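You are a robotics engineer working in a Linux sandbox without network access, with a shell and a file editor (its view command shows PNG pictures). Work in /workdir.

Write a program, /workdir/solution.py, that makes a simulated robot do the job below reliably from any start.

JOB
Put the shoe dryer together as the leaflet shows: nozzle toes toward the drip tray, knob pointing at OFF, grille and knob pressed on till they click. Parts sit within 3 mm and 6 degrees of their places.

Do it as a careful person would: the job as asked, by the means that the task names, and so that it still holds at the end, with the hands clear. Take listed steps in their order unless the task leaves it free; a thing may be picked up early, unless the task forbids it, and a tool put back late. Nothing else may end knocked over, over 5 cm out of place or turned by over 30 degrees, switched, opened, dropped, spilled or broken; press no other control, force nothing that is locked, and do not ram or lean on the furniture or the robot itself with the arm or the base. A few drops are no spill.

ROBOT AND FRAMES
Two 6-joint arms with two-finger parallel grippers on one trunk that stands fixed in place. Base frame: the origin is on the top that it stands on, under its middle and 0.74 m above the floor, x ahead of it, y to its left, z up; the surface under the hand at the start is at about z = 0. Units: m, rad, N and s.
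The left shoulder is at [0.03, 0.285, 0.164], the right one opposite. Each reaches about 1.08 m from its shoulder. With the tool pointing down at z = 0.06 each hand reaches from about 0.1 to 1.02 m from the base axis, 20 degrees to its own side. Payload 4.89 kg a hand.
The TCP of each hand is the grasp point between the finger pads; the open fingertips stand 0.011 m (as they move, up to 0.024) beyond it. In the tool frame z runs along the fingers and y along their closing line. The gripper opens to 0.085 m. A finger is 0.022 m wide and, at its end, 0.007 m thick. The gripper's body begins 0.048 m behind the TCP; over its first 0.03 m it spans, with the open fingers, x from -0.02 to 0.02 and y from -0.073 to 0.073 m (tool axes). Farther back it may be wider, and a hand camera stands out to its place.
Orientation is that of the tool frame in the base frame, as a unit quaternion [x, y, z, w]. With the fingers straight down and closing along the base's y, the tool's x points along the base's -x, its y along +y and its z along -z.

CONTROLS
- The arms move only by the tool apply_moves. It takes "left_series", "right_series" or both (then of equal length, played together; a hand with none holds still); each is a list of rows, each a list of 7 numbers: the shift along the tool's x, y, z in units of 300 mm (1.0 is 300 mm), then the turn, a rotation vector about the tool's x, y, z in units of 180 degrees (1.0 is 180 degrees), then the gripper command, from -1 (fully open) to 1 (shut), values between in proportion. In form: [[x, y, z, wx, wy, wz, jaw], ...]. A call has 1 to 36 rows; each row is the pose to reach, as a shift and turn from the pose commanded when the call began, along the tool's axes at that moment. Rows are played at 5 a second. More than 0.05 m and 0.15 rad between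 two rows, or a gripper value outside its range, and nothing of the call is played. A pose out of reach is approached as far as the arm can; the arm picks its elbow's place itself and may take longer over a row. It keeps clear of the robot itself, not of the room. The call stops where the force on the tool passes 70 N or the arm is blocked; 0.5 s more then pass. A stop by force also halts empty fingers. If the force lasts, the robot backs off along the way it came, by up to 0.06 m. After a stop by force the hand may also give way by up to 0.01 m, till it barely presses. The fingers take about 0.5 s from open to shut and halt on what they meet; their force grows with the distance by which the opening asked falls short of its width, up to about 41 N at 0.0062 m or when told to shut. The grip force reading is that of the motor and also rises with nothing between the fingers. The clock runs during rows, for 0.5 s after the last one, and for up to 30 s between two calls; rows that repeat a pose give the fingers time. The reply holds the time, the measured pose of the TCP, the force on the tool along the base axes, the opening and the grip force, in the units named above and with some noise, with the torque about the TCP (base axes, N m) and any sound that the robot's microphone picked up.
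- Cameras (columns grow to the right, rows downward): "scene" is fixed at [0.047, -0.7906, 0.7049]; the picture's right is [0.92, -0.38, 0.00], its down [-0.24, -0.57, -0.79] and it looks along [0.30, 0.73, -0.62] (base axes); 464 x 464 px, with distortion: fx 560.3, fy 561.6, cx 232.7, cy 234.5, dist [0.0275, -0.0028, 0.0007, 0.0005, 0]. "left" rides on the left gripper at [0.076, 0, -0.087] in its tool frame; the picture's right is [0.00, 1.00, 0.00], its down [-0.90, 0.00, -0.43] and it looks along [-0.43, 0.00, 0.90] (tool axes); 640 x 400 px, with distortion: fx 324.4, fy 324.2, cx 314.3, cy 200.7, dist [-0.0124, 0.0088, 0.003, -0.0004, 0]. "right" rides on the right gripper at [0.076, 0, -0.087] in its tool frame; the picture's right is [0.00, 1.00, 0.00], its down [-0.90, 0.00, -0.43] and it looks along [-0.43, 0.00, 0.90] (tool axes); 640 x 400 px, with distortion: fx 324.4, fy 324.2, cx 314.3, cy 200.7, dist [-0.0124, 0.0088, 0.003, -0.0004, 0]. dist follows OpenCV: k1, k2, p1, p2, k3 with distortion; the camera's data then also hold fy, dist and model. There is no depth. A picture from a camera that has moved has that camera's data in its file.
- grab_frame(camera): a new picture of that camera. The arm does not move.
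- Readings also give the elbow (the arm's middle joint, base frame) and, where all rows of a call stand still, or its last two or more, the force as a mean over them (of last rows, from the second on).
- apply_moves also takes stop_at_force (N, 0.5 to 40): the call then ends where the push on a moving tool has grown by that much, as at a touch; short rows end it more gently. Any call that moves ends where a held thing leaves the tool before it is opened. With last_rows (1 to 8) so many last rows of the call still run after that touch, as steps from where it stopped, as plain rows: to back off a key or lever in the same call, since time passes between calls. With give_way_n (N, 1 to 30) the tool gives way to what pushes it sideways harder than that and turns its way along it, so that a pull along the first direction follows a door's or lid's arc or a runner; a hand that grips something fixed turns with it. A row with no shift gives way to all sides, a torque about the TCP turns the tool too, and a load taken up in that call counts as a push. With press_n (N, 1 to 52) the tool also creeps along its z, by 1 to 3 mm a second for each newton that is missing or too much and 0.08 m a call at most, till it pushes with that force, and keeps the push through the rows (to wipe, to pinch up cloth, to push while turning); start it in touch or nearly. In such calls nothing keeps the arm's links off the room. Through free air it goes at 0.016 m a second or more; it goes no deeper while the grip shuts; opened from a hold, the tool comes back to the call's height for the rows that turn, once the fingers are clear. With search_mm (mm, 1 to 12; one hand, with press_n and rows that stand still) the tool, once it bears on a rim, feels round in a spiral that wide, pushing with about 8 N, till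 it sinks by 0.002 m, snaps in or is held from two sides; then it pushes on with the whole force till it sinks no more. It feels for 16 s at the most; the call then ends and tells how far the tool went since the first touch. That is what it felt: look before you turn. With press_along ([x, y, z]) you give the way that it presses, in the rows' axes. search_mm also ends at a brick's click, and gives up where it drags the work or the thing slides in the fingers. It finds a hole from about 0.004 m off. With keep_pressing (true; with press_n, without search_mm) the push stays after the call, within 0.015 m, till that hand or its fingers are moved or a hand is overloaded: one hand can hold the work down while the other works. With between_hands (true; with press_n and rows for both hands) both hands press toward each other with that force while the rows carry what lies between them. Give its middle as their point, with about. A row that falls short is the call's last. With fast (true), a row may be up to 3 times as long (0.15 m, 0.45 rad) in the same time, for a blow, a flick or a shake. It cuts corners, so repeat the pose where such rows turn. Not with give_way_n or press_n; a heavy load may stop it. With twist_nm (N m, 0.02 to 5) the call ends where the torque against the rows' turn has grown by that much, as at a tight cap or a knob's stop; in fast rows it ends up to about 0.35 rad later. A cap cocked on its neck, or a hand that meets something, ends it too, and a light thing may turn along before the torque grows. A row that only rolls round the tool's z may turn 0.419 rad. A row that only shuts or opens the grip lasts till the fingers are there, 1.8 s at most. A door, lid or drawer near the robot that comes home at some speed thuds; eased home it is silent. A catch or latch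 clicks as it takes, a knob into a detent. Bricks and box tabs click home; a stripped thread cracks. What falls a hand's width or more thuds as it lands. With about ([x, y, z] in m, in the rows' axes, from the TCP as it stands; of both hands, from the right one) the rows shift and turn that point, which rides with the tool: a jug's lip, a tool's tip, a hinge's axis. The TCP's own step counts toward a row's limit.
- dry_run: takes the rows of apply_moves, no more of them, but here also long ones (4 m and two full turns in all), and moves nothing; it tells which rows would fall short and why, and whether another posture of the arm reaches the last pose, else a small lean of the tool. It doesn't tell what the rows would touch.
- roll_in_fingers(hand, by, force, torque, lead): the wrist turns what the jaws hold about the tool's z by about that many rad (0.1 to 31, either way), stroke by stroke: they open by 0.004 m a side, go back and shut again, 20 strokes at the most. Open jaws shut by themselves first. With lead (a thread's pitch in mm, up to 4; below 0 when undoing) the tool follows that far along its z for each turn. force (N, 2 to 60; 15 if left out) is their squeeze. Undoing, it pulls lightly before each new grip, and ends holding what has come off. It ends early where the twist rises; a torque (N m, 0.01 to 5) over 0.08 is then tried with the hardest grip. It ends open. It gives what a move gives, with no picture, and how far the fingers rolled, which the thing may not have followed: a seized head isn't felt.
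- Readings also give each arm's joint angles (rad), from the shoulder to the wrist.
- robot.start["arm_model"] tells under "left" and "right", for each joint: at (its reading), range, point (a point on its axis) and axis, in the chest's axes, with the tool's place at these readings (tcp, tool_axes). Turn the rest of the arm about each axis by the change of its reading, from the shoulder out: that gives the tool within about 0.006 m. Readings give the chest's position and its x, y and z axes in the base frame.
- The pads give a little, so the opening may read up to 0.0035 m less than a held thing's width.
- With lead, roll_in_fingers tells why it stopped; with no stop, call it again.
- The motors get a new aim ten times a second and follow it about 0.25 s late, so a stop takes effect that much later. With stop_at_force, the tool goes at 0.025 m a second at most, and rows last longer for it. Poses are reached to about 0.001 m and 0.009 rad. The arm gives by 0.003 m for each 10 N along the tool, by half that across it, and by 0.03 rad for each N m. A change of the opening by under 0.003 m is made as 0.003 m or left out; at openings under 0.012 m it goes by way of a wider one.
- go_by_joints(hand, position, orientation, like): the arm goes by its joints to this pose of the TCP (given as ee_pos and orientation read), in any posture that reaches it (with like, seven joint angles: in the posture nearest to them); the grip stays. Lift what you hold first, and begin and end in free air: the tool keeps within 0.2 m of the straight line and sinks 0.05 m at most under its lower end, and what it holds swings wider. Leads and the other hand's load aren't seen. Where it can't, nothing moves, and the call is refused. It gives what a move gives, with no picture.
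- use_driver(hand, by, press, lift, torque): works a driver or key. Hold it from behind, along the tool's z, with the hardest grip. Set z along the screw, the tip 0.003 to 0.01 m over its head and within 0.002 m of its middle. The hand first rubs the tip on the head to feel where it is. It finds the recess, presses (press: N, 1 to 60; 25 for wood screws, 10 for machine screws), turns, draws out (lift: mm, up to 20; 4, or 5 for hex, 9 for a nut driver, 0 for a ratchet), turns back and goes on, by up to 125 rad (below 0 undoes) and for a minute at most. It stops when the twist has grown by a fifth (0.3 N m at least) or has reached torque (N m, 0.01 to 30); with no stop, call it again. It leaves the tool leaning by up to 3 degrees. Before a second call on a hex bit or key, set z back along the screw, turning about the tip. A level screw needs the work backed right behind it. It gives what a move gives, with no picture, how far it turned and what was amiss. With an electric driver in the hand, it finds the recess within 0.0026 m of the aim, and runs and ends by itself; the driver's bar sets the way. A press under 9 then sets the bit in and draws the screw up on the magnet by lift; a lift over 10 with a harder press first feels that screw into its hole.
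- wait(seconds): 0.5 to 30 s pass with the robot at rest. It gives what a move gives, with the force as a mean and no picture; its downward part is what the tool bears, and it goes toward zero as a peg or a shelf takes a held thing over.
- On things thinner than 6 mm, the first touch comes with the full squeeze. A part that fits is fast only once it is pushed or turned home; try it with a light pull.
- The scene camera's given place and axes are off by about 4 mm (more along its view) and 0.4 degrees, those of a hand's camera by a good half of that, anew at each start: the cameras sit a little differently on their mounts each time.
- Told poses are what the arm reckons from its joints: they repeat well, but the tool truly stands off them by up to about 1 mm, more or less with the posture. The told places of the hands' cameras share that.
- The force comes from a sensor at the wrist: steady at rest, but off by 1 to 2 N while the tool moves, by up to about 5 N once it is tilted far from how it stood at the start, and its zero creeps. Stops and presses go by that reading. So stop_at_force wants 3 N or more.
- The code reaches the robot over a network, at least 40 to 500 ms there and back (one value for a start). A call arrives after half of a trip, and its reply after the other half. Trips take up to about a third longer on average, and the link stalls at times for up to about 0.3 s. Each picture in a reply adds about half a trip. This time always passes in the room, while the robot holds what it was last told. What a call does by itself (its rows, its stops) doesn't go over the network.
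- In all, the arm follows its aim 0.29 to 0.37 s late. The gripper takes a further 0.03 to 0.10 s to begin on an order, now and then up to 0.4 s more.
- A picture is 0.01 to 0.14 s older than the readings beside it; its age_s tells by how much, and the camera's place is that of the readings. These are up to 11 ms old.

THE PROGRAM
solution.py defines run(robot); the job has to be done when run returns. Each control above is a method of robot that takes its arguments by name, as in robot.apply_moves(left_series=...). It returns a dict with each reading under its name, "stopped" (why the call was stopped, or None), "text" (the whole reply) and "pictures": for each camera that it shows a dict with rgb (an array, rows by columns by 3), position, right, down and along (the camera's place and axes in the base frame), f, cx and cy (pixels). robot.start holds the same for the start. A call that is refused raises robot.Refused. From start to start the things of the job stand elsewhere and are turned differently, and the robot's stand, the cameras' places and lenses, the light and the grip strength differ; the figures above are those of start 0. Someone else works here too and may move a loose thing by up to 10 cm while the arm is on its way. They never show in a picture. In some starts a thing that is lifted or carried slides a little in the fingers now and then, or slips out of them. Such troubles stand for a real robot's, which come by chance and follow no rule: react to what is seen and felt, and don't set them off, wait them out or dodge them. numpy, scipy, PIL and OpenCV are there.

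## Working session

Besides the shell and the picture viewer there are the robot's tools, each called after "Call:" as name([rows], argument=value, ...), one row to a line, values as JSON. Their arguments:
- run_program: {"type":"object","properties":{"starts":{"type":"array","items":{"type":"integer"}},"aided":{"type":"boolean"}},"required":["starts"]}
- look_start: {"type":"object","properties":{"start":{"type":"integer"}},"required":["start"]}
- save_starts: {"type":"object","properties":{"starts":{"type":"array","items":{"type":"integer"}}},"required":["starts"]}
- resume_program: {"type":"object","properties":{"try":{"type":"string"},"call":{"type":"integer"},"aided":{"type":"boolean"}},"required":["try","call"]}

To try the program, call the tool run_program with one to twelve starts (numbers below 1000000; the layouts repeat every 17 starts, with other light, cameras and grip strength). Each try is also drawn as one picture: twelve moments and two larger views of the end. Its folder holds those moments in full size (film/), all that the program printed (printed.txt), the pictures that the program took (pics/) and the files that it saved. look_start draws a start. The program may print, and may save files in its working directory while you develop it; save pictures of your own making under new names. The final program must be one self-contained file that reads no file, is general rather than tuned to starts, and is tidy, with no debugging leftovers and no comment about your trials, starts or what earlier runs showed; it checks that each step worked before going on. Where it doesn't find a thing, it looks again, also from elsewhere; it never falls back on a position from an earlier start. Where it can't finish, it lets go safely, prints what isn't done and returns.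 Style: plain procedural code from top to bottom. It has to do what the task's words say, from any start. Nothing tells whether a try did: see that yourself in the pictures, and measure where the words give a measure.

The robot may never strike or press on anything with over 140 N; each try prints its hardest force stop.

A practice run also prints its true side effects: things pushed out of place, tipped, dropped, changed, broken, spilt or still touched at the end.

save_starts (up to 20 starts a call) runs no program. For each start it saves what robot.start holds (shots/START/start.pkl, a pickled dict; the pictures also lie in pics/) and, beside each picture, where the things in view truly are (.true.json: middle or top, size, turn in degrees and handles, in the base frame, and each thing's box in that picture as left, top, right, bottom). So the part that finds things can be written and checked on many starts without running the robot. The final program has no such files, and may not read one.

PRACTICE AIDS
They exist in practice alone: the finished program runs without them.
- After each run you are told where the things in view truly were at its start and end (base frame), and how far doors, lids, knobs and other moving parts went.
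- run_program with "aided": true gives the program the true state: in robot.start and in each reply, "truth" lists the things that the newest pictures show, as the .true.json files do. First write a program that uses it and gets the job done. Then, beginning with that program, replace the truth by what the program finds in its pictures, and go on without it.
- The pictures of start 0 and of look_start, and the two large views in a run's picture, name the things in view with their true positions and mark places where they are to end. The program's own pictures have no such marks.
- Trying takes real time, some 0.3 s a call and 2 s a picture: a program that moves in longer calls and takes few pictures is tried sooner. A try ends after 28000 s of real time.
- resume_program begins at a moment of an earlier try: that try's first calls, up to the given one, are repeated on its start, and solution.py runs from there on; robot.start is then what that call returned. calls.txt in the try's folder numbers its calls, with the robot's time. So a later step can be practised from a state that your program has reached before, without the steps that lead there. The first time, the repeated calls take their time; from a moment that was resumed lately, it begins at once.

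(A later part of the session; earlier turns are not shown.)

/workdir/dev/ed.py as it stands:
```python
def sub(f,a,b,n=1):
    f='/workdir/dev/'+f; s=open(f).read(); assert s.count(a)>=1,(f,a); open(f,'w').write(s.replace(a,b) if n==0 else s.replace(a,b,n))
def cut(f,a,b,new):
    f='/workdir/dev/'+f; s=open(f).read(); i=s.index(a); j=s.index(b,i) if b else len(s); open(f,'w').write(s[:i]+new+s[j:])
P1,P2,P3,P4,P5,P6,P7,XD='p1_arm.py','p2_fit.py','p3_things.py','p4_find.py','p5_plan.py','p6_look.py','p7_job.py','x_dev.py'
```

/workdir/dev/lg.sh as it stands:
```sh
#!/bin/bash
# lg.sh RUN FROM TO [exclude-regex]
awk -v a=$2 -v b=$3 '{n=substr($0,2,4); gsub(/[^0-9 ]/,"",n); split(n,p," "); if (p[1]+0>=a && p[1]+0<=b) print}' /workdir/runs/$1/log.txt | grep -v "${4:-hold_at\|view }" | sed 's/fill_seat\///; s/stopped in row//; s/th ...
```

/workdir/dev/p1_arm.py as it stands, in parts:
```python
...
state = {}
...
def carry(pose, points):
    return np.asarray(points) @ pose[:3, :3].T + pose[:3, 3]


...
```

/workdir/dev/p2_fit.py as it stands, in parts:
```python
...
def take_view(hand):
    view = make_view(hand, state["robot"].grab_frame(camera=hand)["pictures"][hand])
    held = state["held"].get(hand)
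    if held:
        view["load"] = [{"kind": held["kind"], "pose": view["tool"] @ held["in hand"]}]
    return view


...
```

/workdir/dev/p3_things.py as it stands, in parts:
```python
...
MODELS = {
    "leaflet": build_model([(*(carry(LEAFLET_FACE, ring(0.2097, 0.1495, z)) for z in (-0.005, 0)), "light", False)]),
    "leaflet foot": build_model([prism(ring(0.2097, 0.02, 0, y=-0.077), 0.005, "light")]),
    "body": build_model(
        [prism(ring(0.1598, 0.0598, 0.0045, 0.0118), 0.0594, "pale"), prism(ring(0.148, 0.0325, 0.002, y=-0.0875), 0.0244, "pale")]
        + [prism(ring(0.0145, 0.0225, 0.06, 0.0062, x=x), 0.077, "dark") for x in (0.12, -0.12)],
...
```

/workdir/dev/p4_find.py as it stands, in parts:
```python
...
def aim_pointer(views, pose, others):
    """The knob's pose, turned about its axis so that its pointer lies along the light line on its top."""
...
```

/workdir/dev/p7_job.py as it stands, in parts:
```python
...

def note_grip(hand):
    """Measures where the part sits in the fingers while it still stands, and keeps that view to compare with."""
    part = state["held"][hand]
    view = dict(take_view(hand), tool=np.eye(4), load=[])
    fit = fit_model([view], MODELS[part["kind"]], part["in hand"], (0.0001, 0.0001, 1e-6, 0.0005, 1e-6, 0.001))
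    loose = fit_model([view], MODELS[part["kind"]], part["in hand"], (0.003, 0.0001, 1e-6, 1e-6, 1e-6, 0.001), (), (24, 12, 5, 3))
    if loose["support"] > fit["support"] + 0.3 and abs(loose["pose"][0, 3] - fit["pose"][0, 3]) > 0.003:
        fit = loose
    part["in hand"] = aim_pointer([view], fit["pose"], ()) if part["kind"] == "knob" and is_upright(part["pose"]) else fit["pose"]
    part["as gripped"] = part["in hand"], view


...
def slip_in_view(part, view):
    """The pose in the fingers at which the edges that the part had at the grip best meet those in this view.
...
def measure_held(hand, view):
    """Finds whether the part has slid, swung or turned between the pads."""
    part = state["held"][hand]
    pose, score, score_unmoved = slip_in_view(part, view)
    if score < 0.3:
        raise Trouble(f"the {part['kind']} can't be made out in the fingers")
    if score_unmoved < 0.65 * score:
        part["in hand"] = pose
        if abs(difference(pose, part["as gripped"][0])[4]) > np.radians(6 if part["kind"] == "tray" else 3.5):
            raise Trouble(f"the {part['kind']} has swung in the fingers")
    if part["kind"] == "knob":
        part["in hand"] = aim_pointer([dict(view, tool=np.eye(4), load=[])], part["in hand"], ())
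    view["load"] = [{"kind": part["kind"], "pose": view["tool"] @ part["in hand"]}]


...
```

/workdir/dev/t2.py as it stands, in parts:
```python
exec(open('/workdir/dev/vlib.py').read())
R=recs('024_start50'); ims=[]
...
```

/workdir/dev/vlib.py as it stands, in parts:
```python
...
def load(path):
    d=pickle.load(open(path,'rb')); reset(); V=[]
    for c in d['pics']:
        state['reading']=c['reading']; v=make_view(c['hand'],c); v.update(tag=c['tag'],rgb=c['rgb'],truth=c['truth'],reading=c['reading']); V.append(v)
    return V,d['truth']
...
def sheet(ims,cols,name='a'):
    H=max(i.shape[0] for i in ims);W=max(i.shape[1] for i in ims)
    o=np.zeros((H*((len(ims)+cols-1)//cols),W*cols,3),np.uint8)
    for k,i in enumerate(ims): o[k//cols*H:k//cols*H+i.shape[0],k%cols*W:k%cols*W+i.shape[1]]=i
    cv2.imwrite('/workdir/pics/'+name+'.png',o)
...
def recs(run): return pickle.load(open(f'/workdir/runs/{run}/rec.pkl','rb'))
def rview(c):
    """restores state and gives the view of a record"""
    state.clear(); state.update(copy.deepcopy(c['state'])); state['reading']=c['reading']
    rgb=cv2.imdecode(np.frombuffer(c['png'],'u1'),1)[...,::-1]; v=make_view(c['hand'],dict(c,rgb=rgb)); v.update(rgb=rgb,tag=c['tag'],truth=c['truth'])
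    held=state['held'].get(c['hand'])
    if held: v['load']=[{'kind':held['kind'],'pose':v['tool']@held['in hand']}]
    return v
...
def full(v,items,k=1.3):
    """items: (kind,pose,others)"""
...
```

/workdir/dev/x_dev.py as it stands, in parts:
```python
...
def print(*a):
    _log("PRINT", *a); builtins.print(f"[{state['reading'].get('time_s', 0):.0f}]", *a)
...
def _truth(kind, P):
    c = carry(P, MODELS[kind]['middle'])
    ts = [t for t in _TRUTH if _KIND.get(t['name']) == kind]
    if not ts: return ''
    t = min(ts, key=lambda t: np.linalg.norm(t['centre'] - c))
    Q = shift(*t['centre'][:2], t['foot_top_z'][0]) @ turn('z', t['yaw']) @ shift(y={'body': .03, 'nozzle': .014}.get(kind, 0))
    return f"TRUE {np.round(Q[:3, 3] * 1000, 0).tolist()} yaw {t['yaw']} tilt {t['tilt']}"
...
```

View /workdir/pics/a.png

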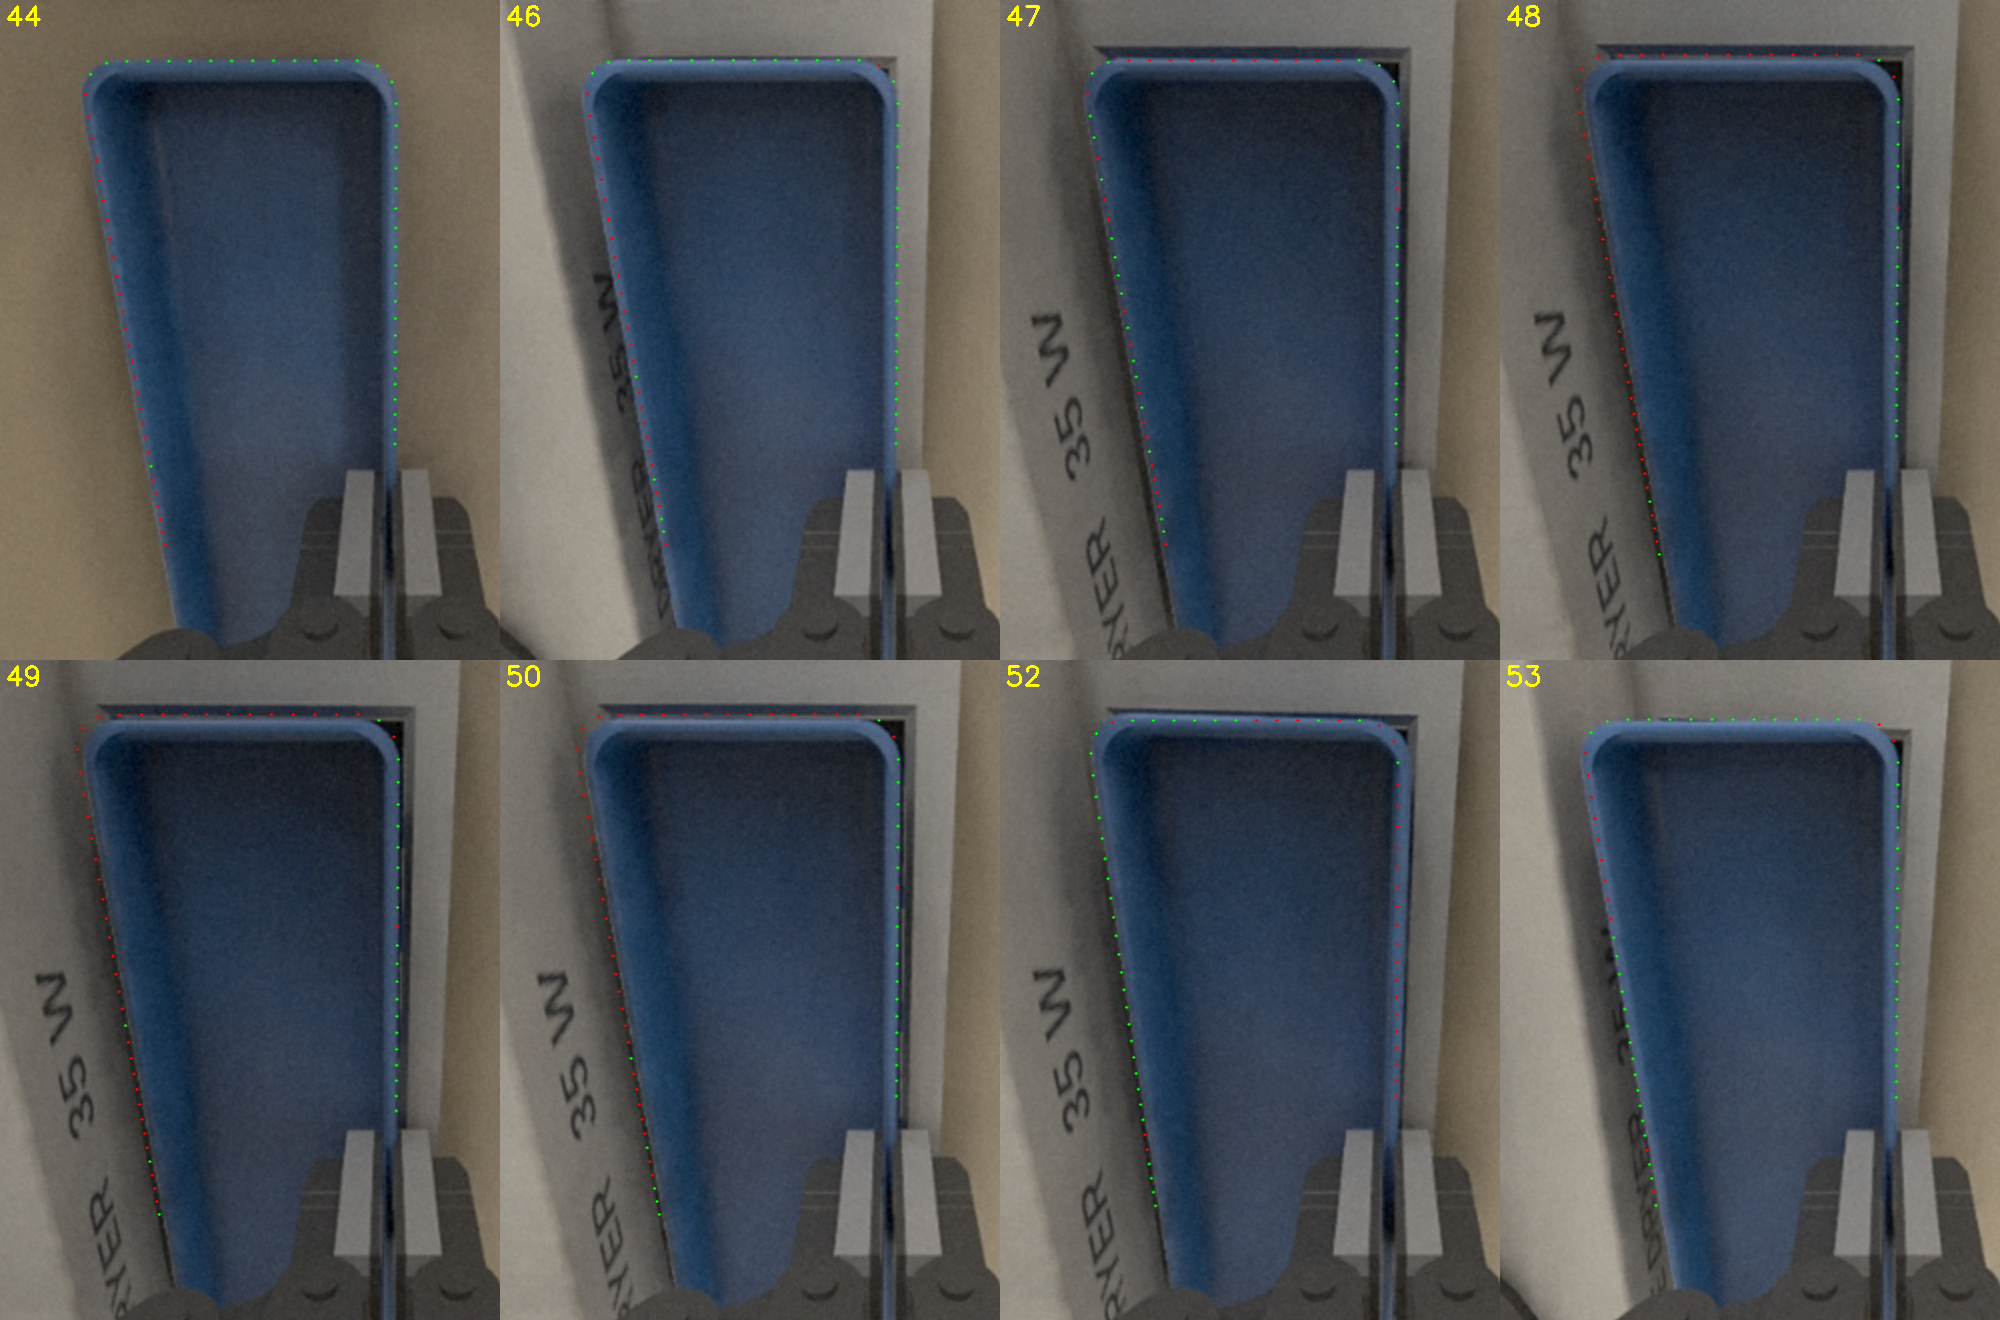

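```bash
cd /workdir; export OMP_NUM_THREADS=1 OPENBLAS_NUM_THREADS=1; W=175 bash dev/lg.sh 024_start72 210 250 "hold_at\|follow\|view " | head -48; grep "thing tray" runs/024_start72/log.txt; grep -h "  grip" runs/02[1-4]*/log.txt runs/01[89]*/log.txt | awk '{for(i=1;i<=NF;i++) if($i=="sup") print $(i+1), $(i+3)}' | sort | head -30 | tr '\n' ';'
```

```text
[210 405.2] body [0.07,0.04,-0.0] [-0.0,-0.0,-0.0] sup 0.95 seen 0.60 [332.4,-47.1,-0.0] yaw -90.0 tilt 0.0 TRUE [333.0,-47.0,0.0] yaw -90.0 tilt 0
[210 405.2] at seat grille 3 True sup 0.97 seen 1.00 worth 0.97 [0.2,0.1,53.8] yaw 90.1 tilt 0.3 TRUE [333.0,-47.0,54.0] yaw 153.0 tilt 0
[210 405.2] SEAT 4 tray
[210 405.2] take tray [201.4,212.1,0.0] yaw 25.6 tilt 0.0 right tilt 0 width 0.003 open 0.027 score 0.0339 goal [242.4,-47.1,14.0] yaw 90.0 tilt 0.0
[211 406.6] r take/come_over/set_jaws 2 [333.1,-46.7,203.5] F [-0.02,0.13,0.07] T [0.0,0.01,0.0] w 0.0276 
[216 413.5] r take/come_over/glide 2 [149.1,210.6,142.3] F [0.3,0.0,0.4] T [0.01,0.03,0.0] w 0.0276 
[217 418.4] r take 21 {'saf': 6} [148.6,209.7,41.3] F [0.0,-0.1,1.1] T [0.01,0.0,0.0] w 0.0276 
[218 419.4] r take/glide 2 {'saf': 6} [148.7,209.6,37.9] F [-0.2,0.5,0.2] T [-0.07,-0.04,0.01] w 0.0276 
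[219 420.6] r take/set_jaws 2 [148.7,209.5,37.8] F [-0.15,0.31,0.22] T [-0.03,-0.03,0.02] w 0.0027 
[220 420.6] grip [0.01,0.03,0.0] [0.0,-0.0,0.0] sup 0.80 seen 0.31 [202.8,211.7,-0.0] yaw 24.8 tilt 0.0 TRUE [201.0,211.0,0.0] yaw 25.0 tilt 0
[221 422.0] r take 3 {'saf': 12} [148.5,209.6,49.6] F [0.1,-0.1,-0.5] T [0.02,0.05,-0.01] w 0.0027 
[222 423.9] r take/glide 6 [148.3,209.9,158.2] F [0.1,0.0,-0.1] T [0.01,0.03,-0.01] w 0.0027 
[225 426.9] held [0.15,0.0,-0.81] [0.0,0.5,-0.0] [243.3,-47.2,121.5] yaw 89.9 tilt 0.7 TRUE [244.0,-49.0,111.0] yaw 90.0 tilt 3
[225 426.9] body [0.11,-0.13,-0.0] [0.0,0.0,0.0] sup 0.96 seen 0.26 [332.5,-47.2,-0.0] yaw -90.0 tilt 0.0 TRUE [333.0,-47.0,0.0] yaw -90.0 tilt 0
[227 429.5] held same [242.6,-47.2,39.1] yaw 90.4 tilt 0.2 TRUE [243.0,-49.0,30.0] yaw 90.0 tilt 2
[227 429.5] body [0.12,-0.04,-0.0] [0.0,0.0,0.0] sup 1.00 seen 0.06 [332.6,-47.2,-0.0] yaw -90.0 tilt 0.0 TRUE [333.0,-47.0,0.0] yaw -90.0 tilt 0
[230 433.4] r insert/feel_in/glide 8 {'saf': 3.5} [222.4,-97.8,59.4] F [1.6,0.3,0.6] T [-0.02,0.04,-0.01] w 0.0027 STOP 5 
[231 434.8] r insert/feel_in/press 4 {'press_n': 6} [222.3,-97.7,59.3] F [2.57,-1.26,4.81] T [-0.05,-0.04,0.01] w 0.0027 
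[232 434.8] held [0.46,0.0,1.3] [0.0,1.5,-0.0] [242.9,-47.9,21.5] yaw 90.1 tilt 1.5 TRUE [243.0,-49.0,14.0] yaw 90.0 tilt 2
[233 436.3] r insert/feel_in 3 [222.4,-96.6,62.0] F [0.4,-0.1,0.0] T [0.0,0.06,-0.01] w 0.0027 
[234 437.6] r insert/feel_in/glide 7 {'saf': 3.5} [222.4,-96.4,58.8] F [0.0,0.6,1.3] T [0.07,-0.01,0.02] w 0.0027 STOP 4 
[235 439.2] r insert/feel_in/press 4 {'press_n': 6} [222.5,-96.2,58.5] F [-0.12,2.38,3.81] T [0.03,-0.02,0.0] w 0.0027 
[236 439.2] held same [243.0,-46.2,20.8] yaw 90.3 tilt 1.3 TRUE [244.0,-48.0,14.0] yaw 90.0 tilt 2
[237 440.7] r insert/feel_in 3 [223.1,-97.2,61.2] F [0.2,-0.3,-0.5] T [0.02,0.04,0.0] w 0.0027 
[238 441.9] r insert/feel_in/glide 6 {'saf': 3.5} [223.2,-96.8,59.4] F [0.2,0.5,1.0] T [0.05,0.02,0.01] w 0.0027 STOP 3 
[239 443.3] r insert/feel_in/press 4 {'press_n': 6} [223.7,-96.2,58.9] F [-0.08,0.98,4.08] T [0.13,0.07,0.0] w 0.0027 
[240 443.3] held same [244.3,-46.3,21.2] yaw 90.1 tilt 1.3 TRUE [245.0,-48.0,14.0] yaw 90.0 tilt 2
[241 444.8] r insert/feel_in 3 [223.1,-96.9,61.4] F [0.4,0.5,-0.9] T [-0.09,0.05,-0.01] w 0.0027 
[242 445.9] r insert/feel_in/glide 6 {'saf': 3.5} [223.5,-97.3,59.7] F [0.1,-0.1,0.1] T [0.15,0.03,0.03] w 0.0027 STOP 3 
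[243 447.4] r insert/feel_in/press 4 {'press_n': 6} [223.5,-97.1,59.6] F [-0.98,-0.77,5.0] T [0.32,0.07,-0.01] w 0.0027 
[244 447.4] held same [244.0,-47.3,21.7] yaw 90.1 tilt 1.5 TRUE [245.0,-49.0,14.0] yaw 90.0 tilt 2
[245 451.2] r insert/feel_in/press 4 {'press_n': 10,'search_mm': 4} [222.4,-95.9,52.4] F [-0.12,0.76,6.41] T [0.09,0.07,0.04] w 0.0027 STOP 4 it sank and bears again,or is hel
[245 451.2] time_s: 451.2 left_ee_pos: [0.4403,-0.0376,0.6507] left_orientation: [0.294,0.874,-0.123,0.368] left_ft_force: [-0.1,-0.3,0.5] left_mean force: [0.08,-0.35,0.48] l
[246 451.2] held [-0.35,0.0,-1.74] [-0.0,-2.0,0.0] [243.4,-45.8,16.4] yaw 89.9 tilt 0.6 TRUE [244.0,-47.0,14.0] yaw 90.0 tilt 0
[247 453.1] r insert/feel_in/press 5 {'press_n': 8} [222.7,-95.6,52.4] F [-0.47,-0.78,6.23] T [0.06,0.08,-0.02] w 0.0027 
[248 454.7] r let_go/set_jaws 2 [222.6,-95.6,52.4] F [0.29,-0.03,1.06] T [0.03,-0.01,0.0] w 0.0149 
[249 457.2] r let_go 9 [222.0,-96.0,169.4] F [-0.2,0.2,-0.2] T [-0.03,-0.03,0.0] w 0.0149 
[250 457.2] body [-0.21,0.05,-0.0] [0.0,0.0,-0.0] sup 0.99 seen 0.30 [332.4,-47.2,-0.0] yaw -90.0 tilt 0.0 TRUE [333.0,-47.0,0.0] yaw -90.0 tilt 0
[250 457.2] at seat tray 4 True sup 0.99 seen 0.35 worth 0.50 [0.1,-88.7,14.0] yaw 179.8 tilt 0.1 TRUE [244.0,-47.0,14.0] yaw 90.0 tilt 0
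[250 457.2] SEAT 5 tube
[250 457.2] take tube [438.9,97.8,-0.0] yaw 136.0 tilt 0.0 right tilt 0 width 0.036 open 0.060 score 0.0361 goal [332.5,-167.2,60.0] yaw 90.0 tilt 0.0
[ 58  139.0]    thing tray [201.4, 212.1, 0.0] yaw 25.6 tilt 0.0 worth 0.86 seat None
[407  721.2]    thing tray [242.5, -47.5, 14.0] yaw 90.0 tilt 0.0 worth 0.86 seat 4
0.12 0.31;0.23 0.31;0.23 0.38;0.28 0.56;0.37 0.31;0.40 0.55;0.43 0.48;0.44 0.50;0.46 0.53;0.46 0.55;0.47 0.53;0.47 0.53;0.48 0.51;0.48 0.53;0.48 0.53;0.48 0.67;0.48 0.74;0.49 0.55;0.50 0.26;0.50 0.34;0.50 0.52;0.50 0.55;0.50 0.56;0.50 0.61;0.50 0.66;0.51 0.31;0.51 0.34;0.51 0.50;0.51 0.52;0.51 0.53;
```

```bash
cd /workdir; export OMP_NUM_THREADS=1 OPENBLAS_NUM_THREADS=1; cat > dev/e.py <<'EOF'
exec(open('/workdir/dev/vlib.py').read())
ims=[]
R=recs('024_start72')
for k in (57,58,59,60):
    v=rview(R[k]); p=state['held'][v['hand']]
    v['load']=[]
    im=full(v,[('tray',v['tool']@p['as gripped'][0] if 'as gripped' in p else v['tool']@p['in hand'],())],2.2)[0:880,260:800]
    cv2.putText(im,str(k),(5,25),0,.9,(0,255,255),2); ims.append(im)
    print(k,[ (t['centre'],t['foot_top_z'],t['tilt']) for t in R[k]['truth'] if 'tray' in t['name']], v['tool'][:3,3].round(4), v['tool'][2,:3].round(4))
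sheet(ims,4)
EOF
python3 dev/e.py
```

```text
57 [([0.201, 0.211, 0.011], [0.0, 0.022], 0)] [0.1487 0.2095 0.0378] [ 0.0018  0.0093 -1.    ]
58 [([0.244, -0.049, 0.128], [0.111, 0.146], 3)] [ 0.2224 -0.097   0.1585] [ 0.0053  0.007  -1.    ]
59 [([0.243, -0.049, 0.046], [0.03, 0.062], 2)] [ 0.2222 -0.0976  0.0755] [-0.0058  0.0083 -0.9999]
60 [([0.243, -0.049, 0.03], [0.014, 0.046], 2)] [ 0.2223 -0.0977  0.0593] [-0.0062  0.0081 -0.9999]
```

View /workdir/pics/a.png

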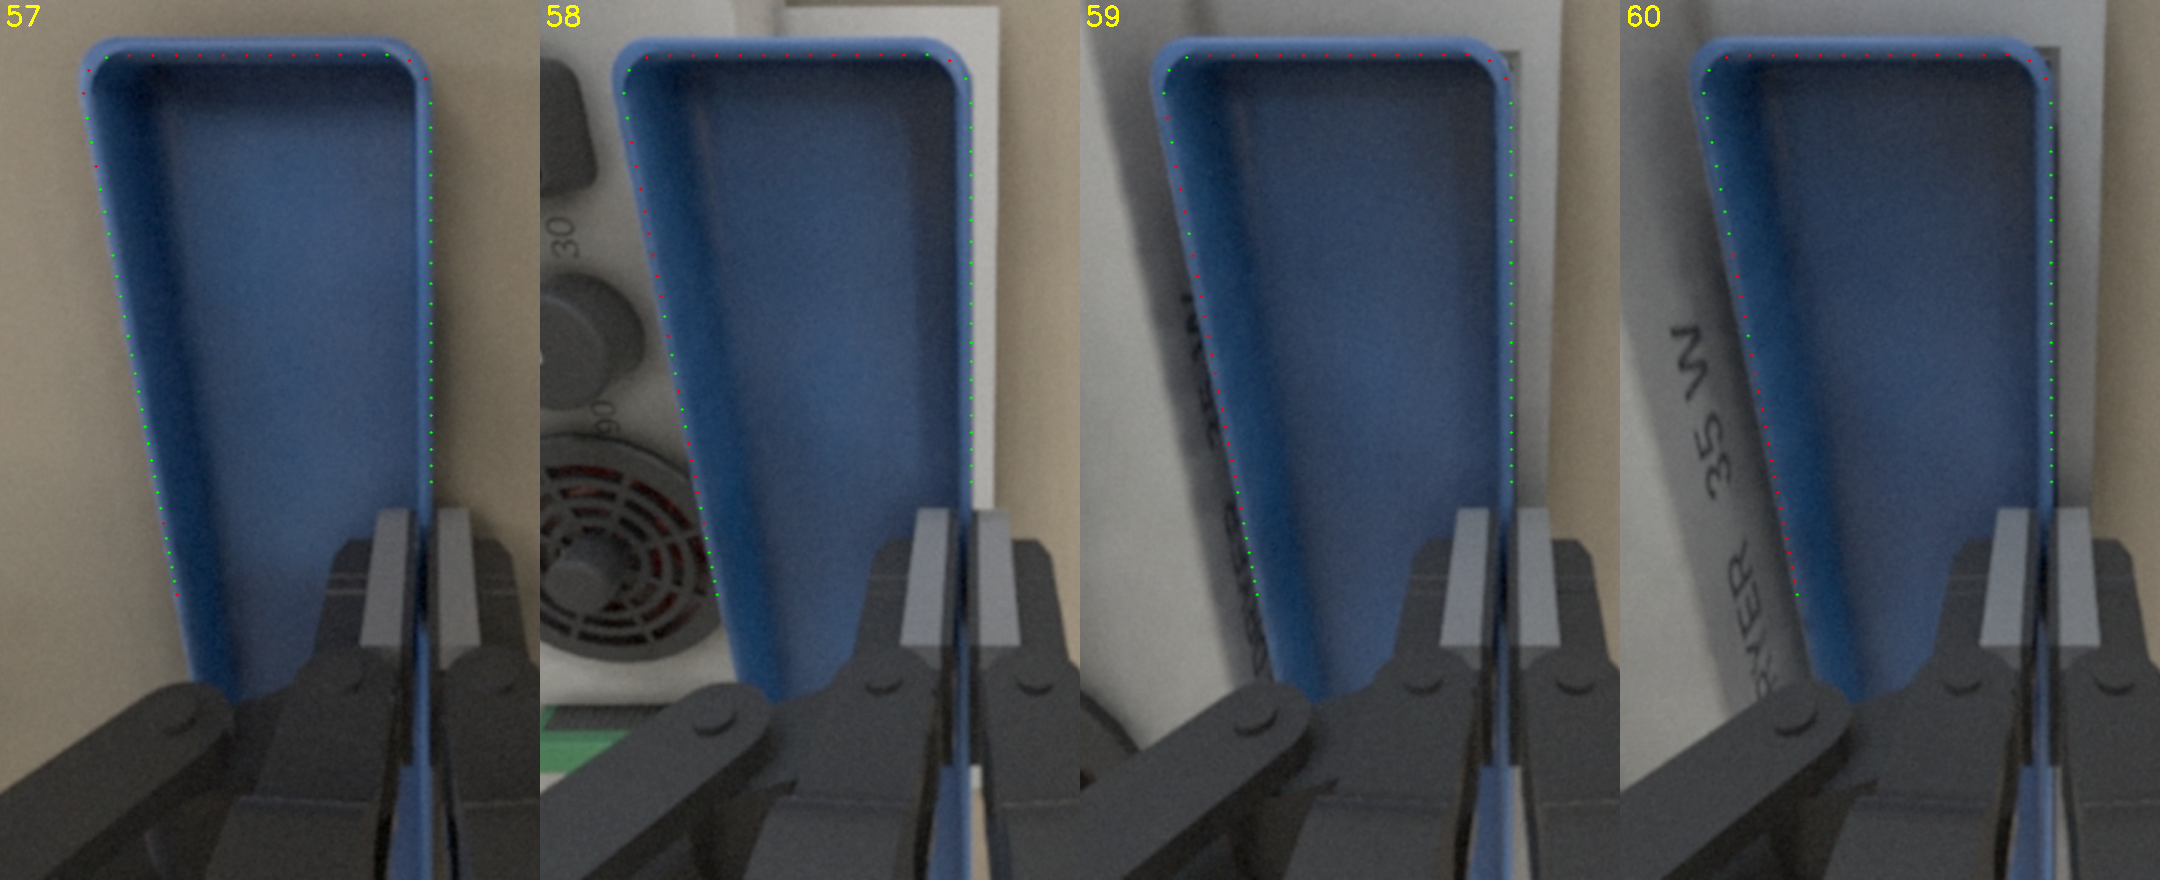

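```bash
cd /workdir; export OMP_NUM_THREADS=1 OPENBLAS_NUM_THREADS=1; cat > dev/mk_tray.py <<'EOF'
exec(open('/workdir/dev/vlib.py').read())
import os
D=[]
for d in sorted(glob.glob('/workdir/runs/0[12]*/rec.pkl')):
    run=d.split('/')[-2]
    if run<'017': continue
    try: R=recs(run)
    except Exception as e: print(run,e); continue
    seq=None
    for k,c in enumerate(R):
        h=c['state'].get('held',{}).get(c['hand'])
        if h and h['kind']=='tray' and c.get('truth'):
            if c['tag'].endswith('note_grip'): seq=[]; D.append((run,seq))
            if seq is not None and (c['tag'].split('/')[-1] in('note_grip','sight','feel_in')): seq.append((k,c))
pickle.dump(D,open('/workdir/dev/tray.pkl','wb')); print(len(D),sum(len(s) for r,s in D))
EOF
python3 dev/mk_tray.py
cat > dev/t_tray.py <<'EOF'
exec(open('/workdir/dev/vlib.py').read())
D=pickle.load(open('/workdir/dev/tray.pkl','rb'))
E=[]
for run,seq in D:
    out=[]
    for n,(k,c) in enumerate(seq):
        v=rview(c); h=v['hand']; take_view=lambda hand: v
        t=[t for t in c['truth'] if 'tray' in t['name']]
        if n==0:
            part=state['held'][h]; b=part['in hand']
            try: note_grip(h)
            except Trouble as e: out.append('GRIP '+str(e)); break
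        else:
            state['held'][h]=part
            try: measure_held(h,v)
            except Trouble as e: out.append('TROUBLE '+str(e)[9:20])
        if not t: continue
        t=t[0]; P=v['tool']@part['in hand']; C=carry(P,MODELS['tray']['corners'])
        e=(carry(P,MODELS['tray']['middle'])-t['centre'])*1000; e[:2]=P[:2,:2].T@e[:2]; e[2]+=.5
        lo=(C[:,2].min()-t['foot_top_z'][0])*1000; hi=(C[:,2].max()-t['foot_top_z'][1])*1000+1
        E.append([e[0],e[1],e[2],lo,hi,n==0])
        if n==0 or max(abs(e[0])*1.5,abs(lo),abs(hi))>2.5: out.append(f"{k}{c['tag'].split('/')[-1][0]}:x{e[0]:.1f},lo{lo:.0f},hi{hi:.0f},t{t['tilt']}")
    if len(sys.argv)>1 and (len(out)>1 or 'GRIP' in out[0] or abs(E[-1][0])>1.5): print(run,len(seq),' '.join(out[:9]))
E=np.array(E); 
for g in (1,0):
    F=np.abs(E[(E[:,5]==g)&(np.abs(E[:,0])<20)]); print('grip' if g else 'held',len(F),'mean',F[:,:5].mean(0).round(2),'p90',np.percentile(F[:,:5],90,0).round(2),'max',F[:,:5].max(0).round(1))
EOF
python3 dev/t_tray.py 1
```

```text
75 303
018_start34 4 40n:x-0.2,lo-0,hi-0,t0 41s:x-1.0,lo-11,hi-3,t0 42s:x0.1,lo-3,hi-11,t2 43f:x-0.2,lo-2,hi-11,t2
018_start37 6 44n:x1.6,lo-0,hi-0,t0 46s:x1.8,lo0,hi0,t0
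018_start38 6 44n:x1.9,lo-0,hi-0,t0 45s:x1.3,lo9,hi-1,t3 46s:x1.5,lo5,hi3,t1 47f:x0.9,lo5,hi0,t2 48f:x1.7,lo5,hi0,t2 49f:x1.3,lo5,hi1,t1
018_start43 5 47n:x0.7,lo-1,hi-0,t0 48s:x1.7,lo-0,hi0,t0 51f:x0.7,lo-4,hi1,t0
018_start44 2 40n:x-0.2,lo-0,hi0,t0 TROUBLE can't be ma 41s:x-4.0,lo53,hi-24,t18
018_start44 19 43n:x0.3,lo-0,hi0,t0 45s:x0.5,lo-1,hi-3,t1 46f:x-0.4,lo-3,hi-1,t0 47f:x0.7,lo-3,hi-1,t0 48f:x0.5,lo-3,hi-1,t1 50s:x0.1,lo-1,hi-3,t0 51f:x-0.2,lo-3,hi-2,t1 61f:x-0.0,lo1,hi3,t0
019_start39 12 41n:x-0.0,lo-0,hi0,t0 44f:x-0.6,lo4,hi5,t0 45f:x-0.3,lo4,hi5,t0 46f:x-0.4,lo4,hi5,t0 47f:x-0.3,lo4,hi5,t0 48f:x0.3,lo1,hi4,t0 49s:x0.4,lo-3,hi-0,t0
019_start40 5 43n:x1.5,lo-0,hi-0,t0 44s:x2.1,lo-0,hi-1,t0 45s:x2.2,lo-0,hi-1,t0 46f:x2.4,lo0,hi-0,t1 47f:x2.9,lo-5,hi-4,t0
019_start42 8 45n:x2.2,lo-0,hi-0,t0 46s:x1.8,lo2,hi1,t0 47s:x2.0,lo2,hi-1,t4 48f:x1.7,lo4,hi-1,t2
019_start49 2 40n:x0.6,lo-0,hi0,t0 TROUBLE has swung i 41s:x-0.1,lo-1,hi-4,t9
019_start49 13 44n:x0.5,lo-0,hi-0,t1 47f:x0.8,lo2,hi3,t1 48f:x0.4,lo1,hi3,t0 49f:x0.3,lo1,hi4,t0 50f:x0.4,lo1,hi4,t0 51f:x-0.0,lo5,hi7,t0 52f:x-0.3,lo1,hi4,t0 53s:x0.1,lo2,hi3,t0 54s:x0.4,lo4,hi2,t1
019_start53 5 46n:x2.4,lo-0,hi0,t0 47s:x2.7,lo0,hi-0,t0 48s:x2.7,lo0,hi1,t0 49f:x1.9,lo2,hi-0,t1 50f:x2.9,lo-1,hi1,t0
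019_start61 4 40n:x-0.1,lo-0,hi-0,t0 42s:x0.2,lo2,hi-4,t1
019_start64 6 40n:x2.1,lo-0,hi-0,t0 44f:x1.4,lo-3,hi1,t1 45f:x1.6,lo-3,hi1,t0
020_start0 6 40n:x-0.2,lo-0,hi-0,t0 41s:x-0.2,lo0,hi3,t0 42s:x0.3,lo3,hi1,t1
020_start1 5 43n:x1.6,lo-0,hi-0,t0 45s:x1.8,lo0,hi-0,t0 46f:x1.7,lo1,hi-0,t2
020_start2 1 45n:x1.7,lo-0,hi0,t0
020_start2 1 53n:x1.8,lo-0,hi-0,t0
020_start3 1 51n:x2.9,lo-0,hi-0,t0
020_start3 1 62n:x1.9,lo-0,hi-0,t0
021_start55 5 65n:x-0.7,lo-0,hi-0,t0 67s:x0.6,lo-0,hi5,t0 68f:x0.9,lo4,hi0,t1
021_start65 4 43n:x-0.4,lo-0,hi0,t0 44s:x-0.2,lo7,hi-1,t4 45s:x-0.0,lo5,hi-2,t2
021_start66 1 40n:x-4.6,lo-3,hi2,t0
021_start66 1 43n:x1.6,lo-2,hi2,t0
021_start66 1 55n:x-1.8,lo-2,hi1,t0
021_start66 1 58n:x-2.1,lo-3,hi2,t0
021_start66 1 67n:x-7.6,lo-4,hi1,t0
021_start66 1 70n:x-1.5,lo-2,hi2,t0
021_start66 1 73n:x-2.3,lo-2,hi1,t0
021_start66 1 76n:x-2.1,lo-3,hi2,t0
021_start66 1 79n:x-1.8,lo-2,hi1,t0
021_start66 1 82n:x-1.6,lo-2,hi1,t0
021_start66 6 98n:x-0.6,lo-0,hi-1,t1 99s:x0.4,lo-1,hi-3,t1 101f:x0.6,lo3,hi1,t1
021_start67 7 41n:x0.1,lo-0,hi-0,t0 44f:x-0.3,lo4,hi2,t1 45f:x0.2,lo2,hi3,t1
021_start68 4 67n:x0.2,lo-0,hi-0,t0 68s:x0.1,lo3,hi1,t2
024_start50 5 47n:x54.1,lo-0,hi-0,t0 48s:x53.9,lo1,hi2,t0 49s:x54.3,lo3,hi1,t0 50f:x53.9,lo-0,hi-3,t2 51f:x53.9,lo1,hi-9,t3
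024_start50 1 57n:x53.0,lo0,hi-4,t3
024_start50 1 65n:x49.1,lo-1,hi-11,t13
024_start55 8 61n:x1.6,lo-0,hi0,t0 62s:x2.7,lo0,hi1,t0 63s:x2.8,lo1,hi1,t0 64f:x3.3,lo3,hi0,t1 65f:x2.2,lo2,hi1,t2 66f:x2.2,lo1,hi1,t2 67f:x2.1,lo2,hi1,t1 68f:x1.9,lo1,hi2,t0
024_start62 4 61n:x-0.1,lo-0,hi-0,t0 63s:x-0.5,lo-0,hi5,t1 64f:x-0.4,lo-0,hi3,t0
024_start68 4 47n:x0.2,lo-0,hi-0,t0 48s:x-0.3,lo-5,hi-3,t0 49s:x0.6,lo-2,hi-7,t1 50f:x0.3,lo-5,hi-3,t0
024_start70 6 51n:x2.4,lo-0,hi-0,t0 52s:x2.8,lo0,hi0,t0 53s:x2.3,lo0,hi0,t0 54f:x2.8,lo1,hi0,t1 55f:x2.6,lo1,hi0,t0 56f:x2.7,lo-0,hi1,t0
024_start71 5 56n:x1.8,lo-0,hi0,t0 57s:x1.7,lo-0,hi-0,t0 59f:x2.0,lo1,hi-1,t1
024_start72 8 57n:x2.0,lo-0,hi-0,t0 58s:x1.9,lo9,hi-1,t3 59s:x1.8,lo9,hi-1,t2 60f:x1.4,lo4,hi1,t2 61f:x2.0,lo4,hi1,t2 62f:x2.0,lo4,hi1,t2 63f:x2.0,lo4,hi1,t2 64f:x1.1,lo1,hi3,t0
024_start73 26 44n:x0.9,lo-0,hi0,t0 47f:x0.5,lo3,hi5,t0 48f:x-0.2,lo3,hi5,t0 49f:x0.7,lo3,hi5,t0 50f:x-0.2,lo3,hi5,t0 51f:x1.5,lo-2,hi17,t4 52f:x0.7,lo0,hi12,t4 55f:x-0.0,lo4,hi1,t2 56f:x0.2,lo4,hi1,t2
024_start73 4 74n:x-1.5,lo-0,hi0,t0 75s:x-2.9,lo-1,hi4,t1 76s:x-3.0,lo4,hi-2,t1 77f:x-3.2,lo-0,hi0,t1
024_start74 6 53n:x-1.2,lo-0,hi3,t2 54s:x-0.3,lo-2,hi-3,t1 55s:x-0.9,lo-1,hi-4,t1 56f:x-1.2,lo7,hi8,t0 57f:x-1.2,lo7,hi8,t0 58f:x-1.4,lo1,hi3,t0
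024_start75 5 58n:x0.4,lo-0,hi-0,t0 59s:x-1.0,lo13,hi-5,t4 60s:x-0.1,lo13,hi-5,t4 61f:x-0.1,lo4,hi0,t1
grip 72 mean [1.13 0.49 0.19 0.62 0.55] p90 [2.1  1.11 0.3  2.09 1.57] max [7.6 1.5 1.6 4.1 5.4]
held 224 mean [0.84 0.39 1.63 2.17 1.77] p90 [1.99 0.77 4.01 4.51 4.33] max [ 4.   2.6 15.1 52.7 23.6]
```

```bash
cd /workdir; export OMP_NUM_THREADS=1 OPENBLAS_NUM_THREADS=1; cp -r dev/p[1-7]_*.py /tmp/; mkdir -p dev/bak24; cp dev/p[1-7]_*.py dev/bak24/; cat > dev/t2.py <<'EOF'
exec(open('/workdir/dev/ed.py').read())
sub(P7,'''def note_grip(hand):
    """Measures where the part sits in the fingers while it still stands, and keeps that view to compare with."""
    part = state["held"][hand]
    view = dict(take_view(hand), tool=np.eye(4), load=[])
''','''def close_up(view, kind):
    """The view of a held part, in the tool's frame; of the tray's picture only the blue is kept, which drops all other edges."""
    image = view["image"]
    if kind == "tray":
        blue = (image[..., 2] - image[..., 0])[..., None]
        image = np.clip(100 + cv2.GaussianBlur(blue, (0, 0), 0.7)[..., None] * np.float32([-0.5, 0, 0.5]), 0, None)
    return dict(view, image=image, tool=np.eye(4), load=[])


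def note_grip(hand):
    """Measures where the part sits in the fingers while it still stands, and keeps that view to compare with."""
    part = state["held"][hand]
    view = close_up(take_view(hand), part["kind"])
''')
sub(P7,'''    if loose["support"] > fit["support"] + 0.3 and abs(loose["pose"][0, 3] - fit["pose"][0, 3]) > 0.003:''',
'''    if part["kind"] == "tray" or loose["support"] > fit["support"] + 0.3 and abs(loose["pose"][0, 3] - fit["pose"][0, 3]) > 0.003:''')
sub(P7,'''    pose, score, score_unmoved = slip_in_view(part, view)
''','''    pose, score, score_unmoved = slip_in_view(part, close_up(view, part["kind"]))
''')
sub(P7,'''aim_pointer([dict(view, tool=np.eye(4), load=[])], part''','''aim_pointer([close_up(view, "knob")], part''')
EOF
python3 dev/t2.py; python3 dev/t_tray.py 1
```

```text
018_start43 5 47n:x-0.9,lo-1,hi-0,t0 51f:x-0.9,lo-3,hi-1,t0
018_start44 2 40n:x-0.4,lo-0,hi0,t0 TROUBLE can't be ma 41s:x-4.2,lo53,hi-24,t18
018_start44 19 43n:x0.3,lo-0,hi0,t0 46f:x-0.1,lo-3,hi-0,t0 47f:x1.0,lo-3,hi-1,t0
018_start47 4 40n:x-0.4,lo-0,hi-0,t0 43f:x-0.9,lo-3,hi-1,t0
019_start39 12 41n:x-0.0,lo-0,hi0,t0 48f:x-0.2,lo-5,hi6,t0
019_start42 8 45n:x0.4,lo-0,hi-0,t0 52f:x-0.2,lo-4,hi1,t0
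019_start49 2 40n:x0.1,lo-0,hi0,t0 TROUBLE has swung i 41s:x-0.6,lo3,hi0,t9
019_start49 13 44n:x0.4,lo-0,hi-0,t1 55f:x1.0,lo-2,hi-4,t1 56f:x-0.0,lo-3,hi-3,t0
020_start0 6 40n:x-0.2,lo-0,hi-0,t0 43f:x-0.0,lo-0,hi-3,t1 44f:x-0.3,lo1,hi-6,t2 45f:x-0.4,lo-4,hi-2,t0
021_start55 5 65n:x-1.3,lo-0,hi-0,t0 69f:x-0.5,lo-3,hi-1,t0
021_start66 1 40n:x-8.5,lo-1,hi5,t0
021_start66 1 52n:x3.2,lo-1,hi3,t0
021_start66 1 61n:x3.1,lo1,hi1,t0
021_start66 1 64n:x1.6,lo-1,hi2,t0
021_start66 1 79n:x-10.7,lo0,hi4,t0
021_start66 1 90n:x2.5,lo-3,hi5,t0
021_start66 6 98n:x-1.0,lo-0,hi-1,t1 101f:x-0.4,lo-1,hi-3,t1 103f:x-0.6,lo-3,hi-2,t0
024_start50 5 47n:x54.1,lo-0,hi-0,t0 48s:x53.9,lo1,hi0,t0 49s:x54.3,lo1,hi1,t0 50f:x53.9,lo-2,hi-4,t2 51f:x53.9,lo-1,hi-11,t3
024_start50 1 57n:x54.4,lo0,hi-4,t3
024_start50 1 65n:x49.4,lo-1,hi-11,t13
024_start55 8 61n:x-0.9,lo-0,hi0,t0 66f:x-0.4,lo-3,hi-1,t2
024_start72 8 57n:x-0.1,lo-0,hi-0,t0 64f:x-1.1,lo-3,hi-0,t0
024_start73 26 44n:x0.8,lo-0,hi0,t0 51f:x-0.6,lo-7,hi14,t4 52f:x-0.1,lo-5,hi9,t4 58f:x0.4,lo-1,hi-3,t2 64f:x0.4,lo-1,hi-3,t2 65f:x-0.0,lo-0,hi-3,t2 66f:x-0.0,lo-0,hi-4,t2 67f:x-0.3,lo-1,hi-7,t4 68f:x0.9,lo-0,hi-7,t4
024_start74 6 53n:x-0.9,lo-0,hi3,t2 55s:x-0.6,lo3,hi0,t1 56f:x-1.0,lo1,hi3,t0 57f:x-1.0,lo2,hi3,t0 58f:x-1.1,lo1,hi3,t0
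grip 72 mean [0.83 0.5  0.24 0.48 0.72] p90 [1.33 1.07 0.55 1.44 2.61] max [10.7  1.5  1.9  3.2  4.7]
held 224 mean [0.44 0.38 0.85 1.19 1.16] p90 [0.88 0.78 1.82 2.16 1.97] max [ 4.2  2.4 15.1 52.7 23.6]
```

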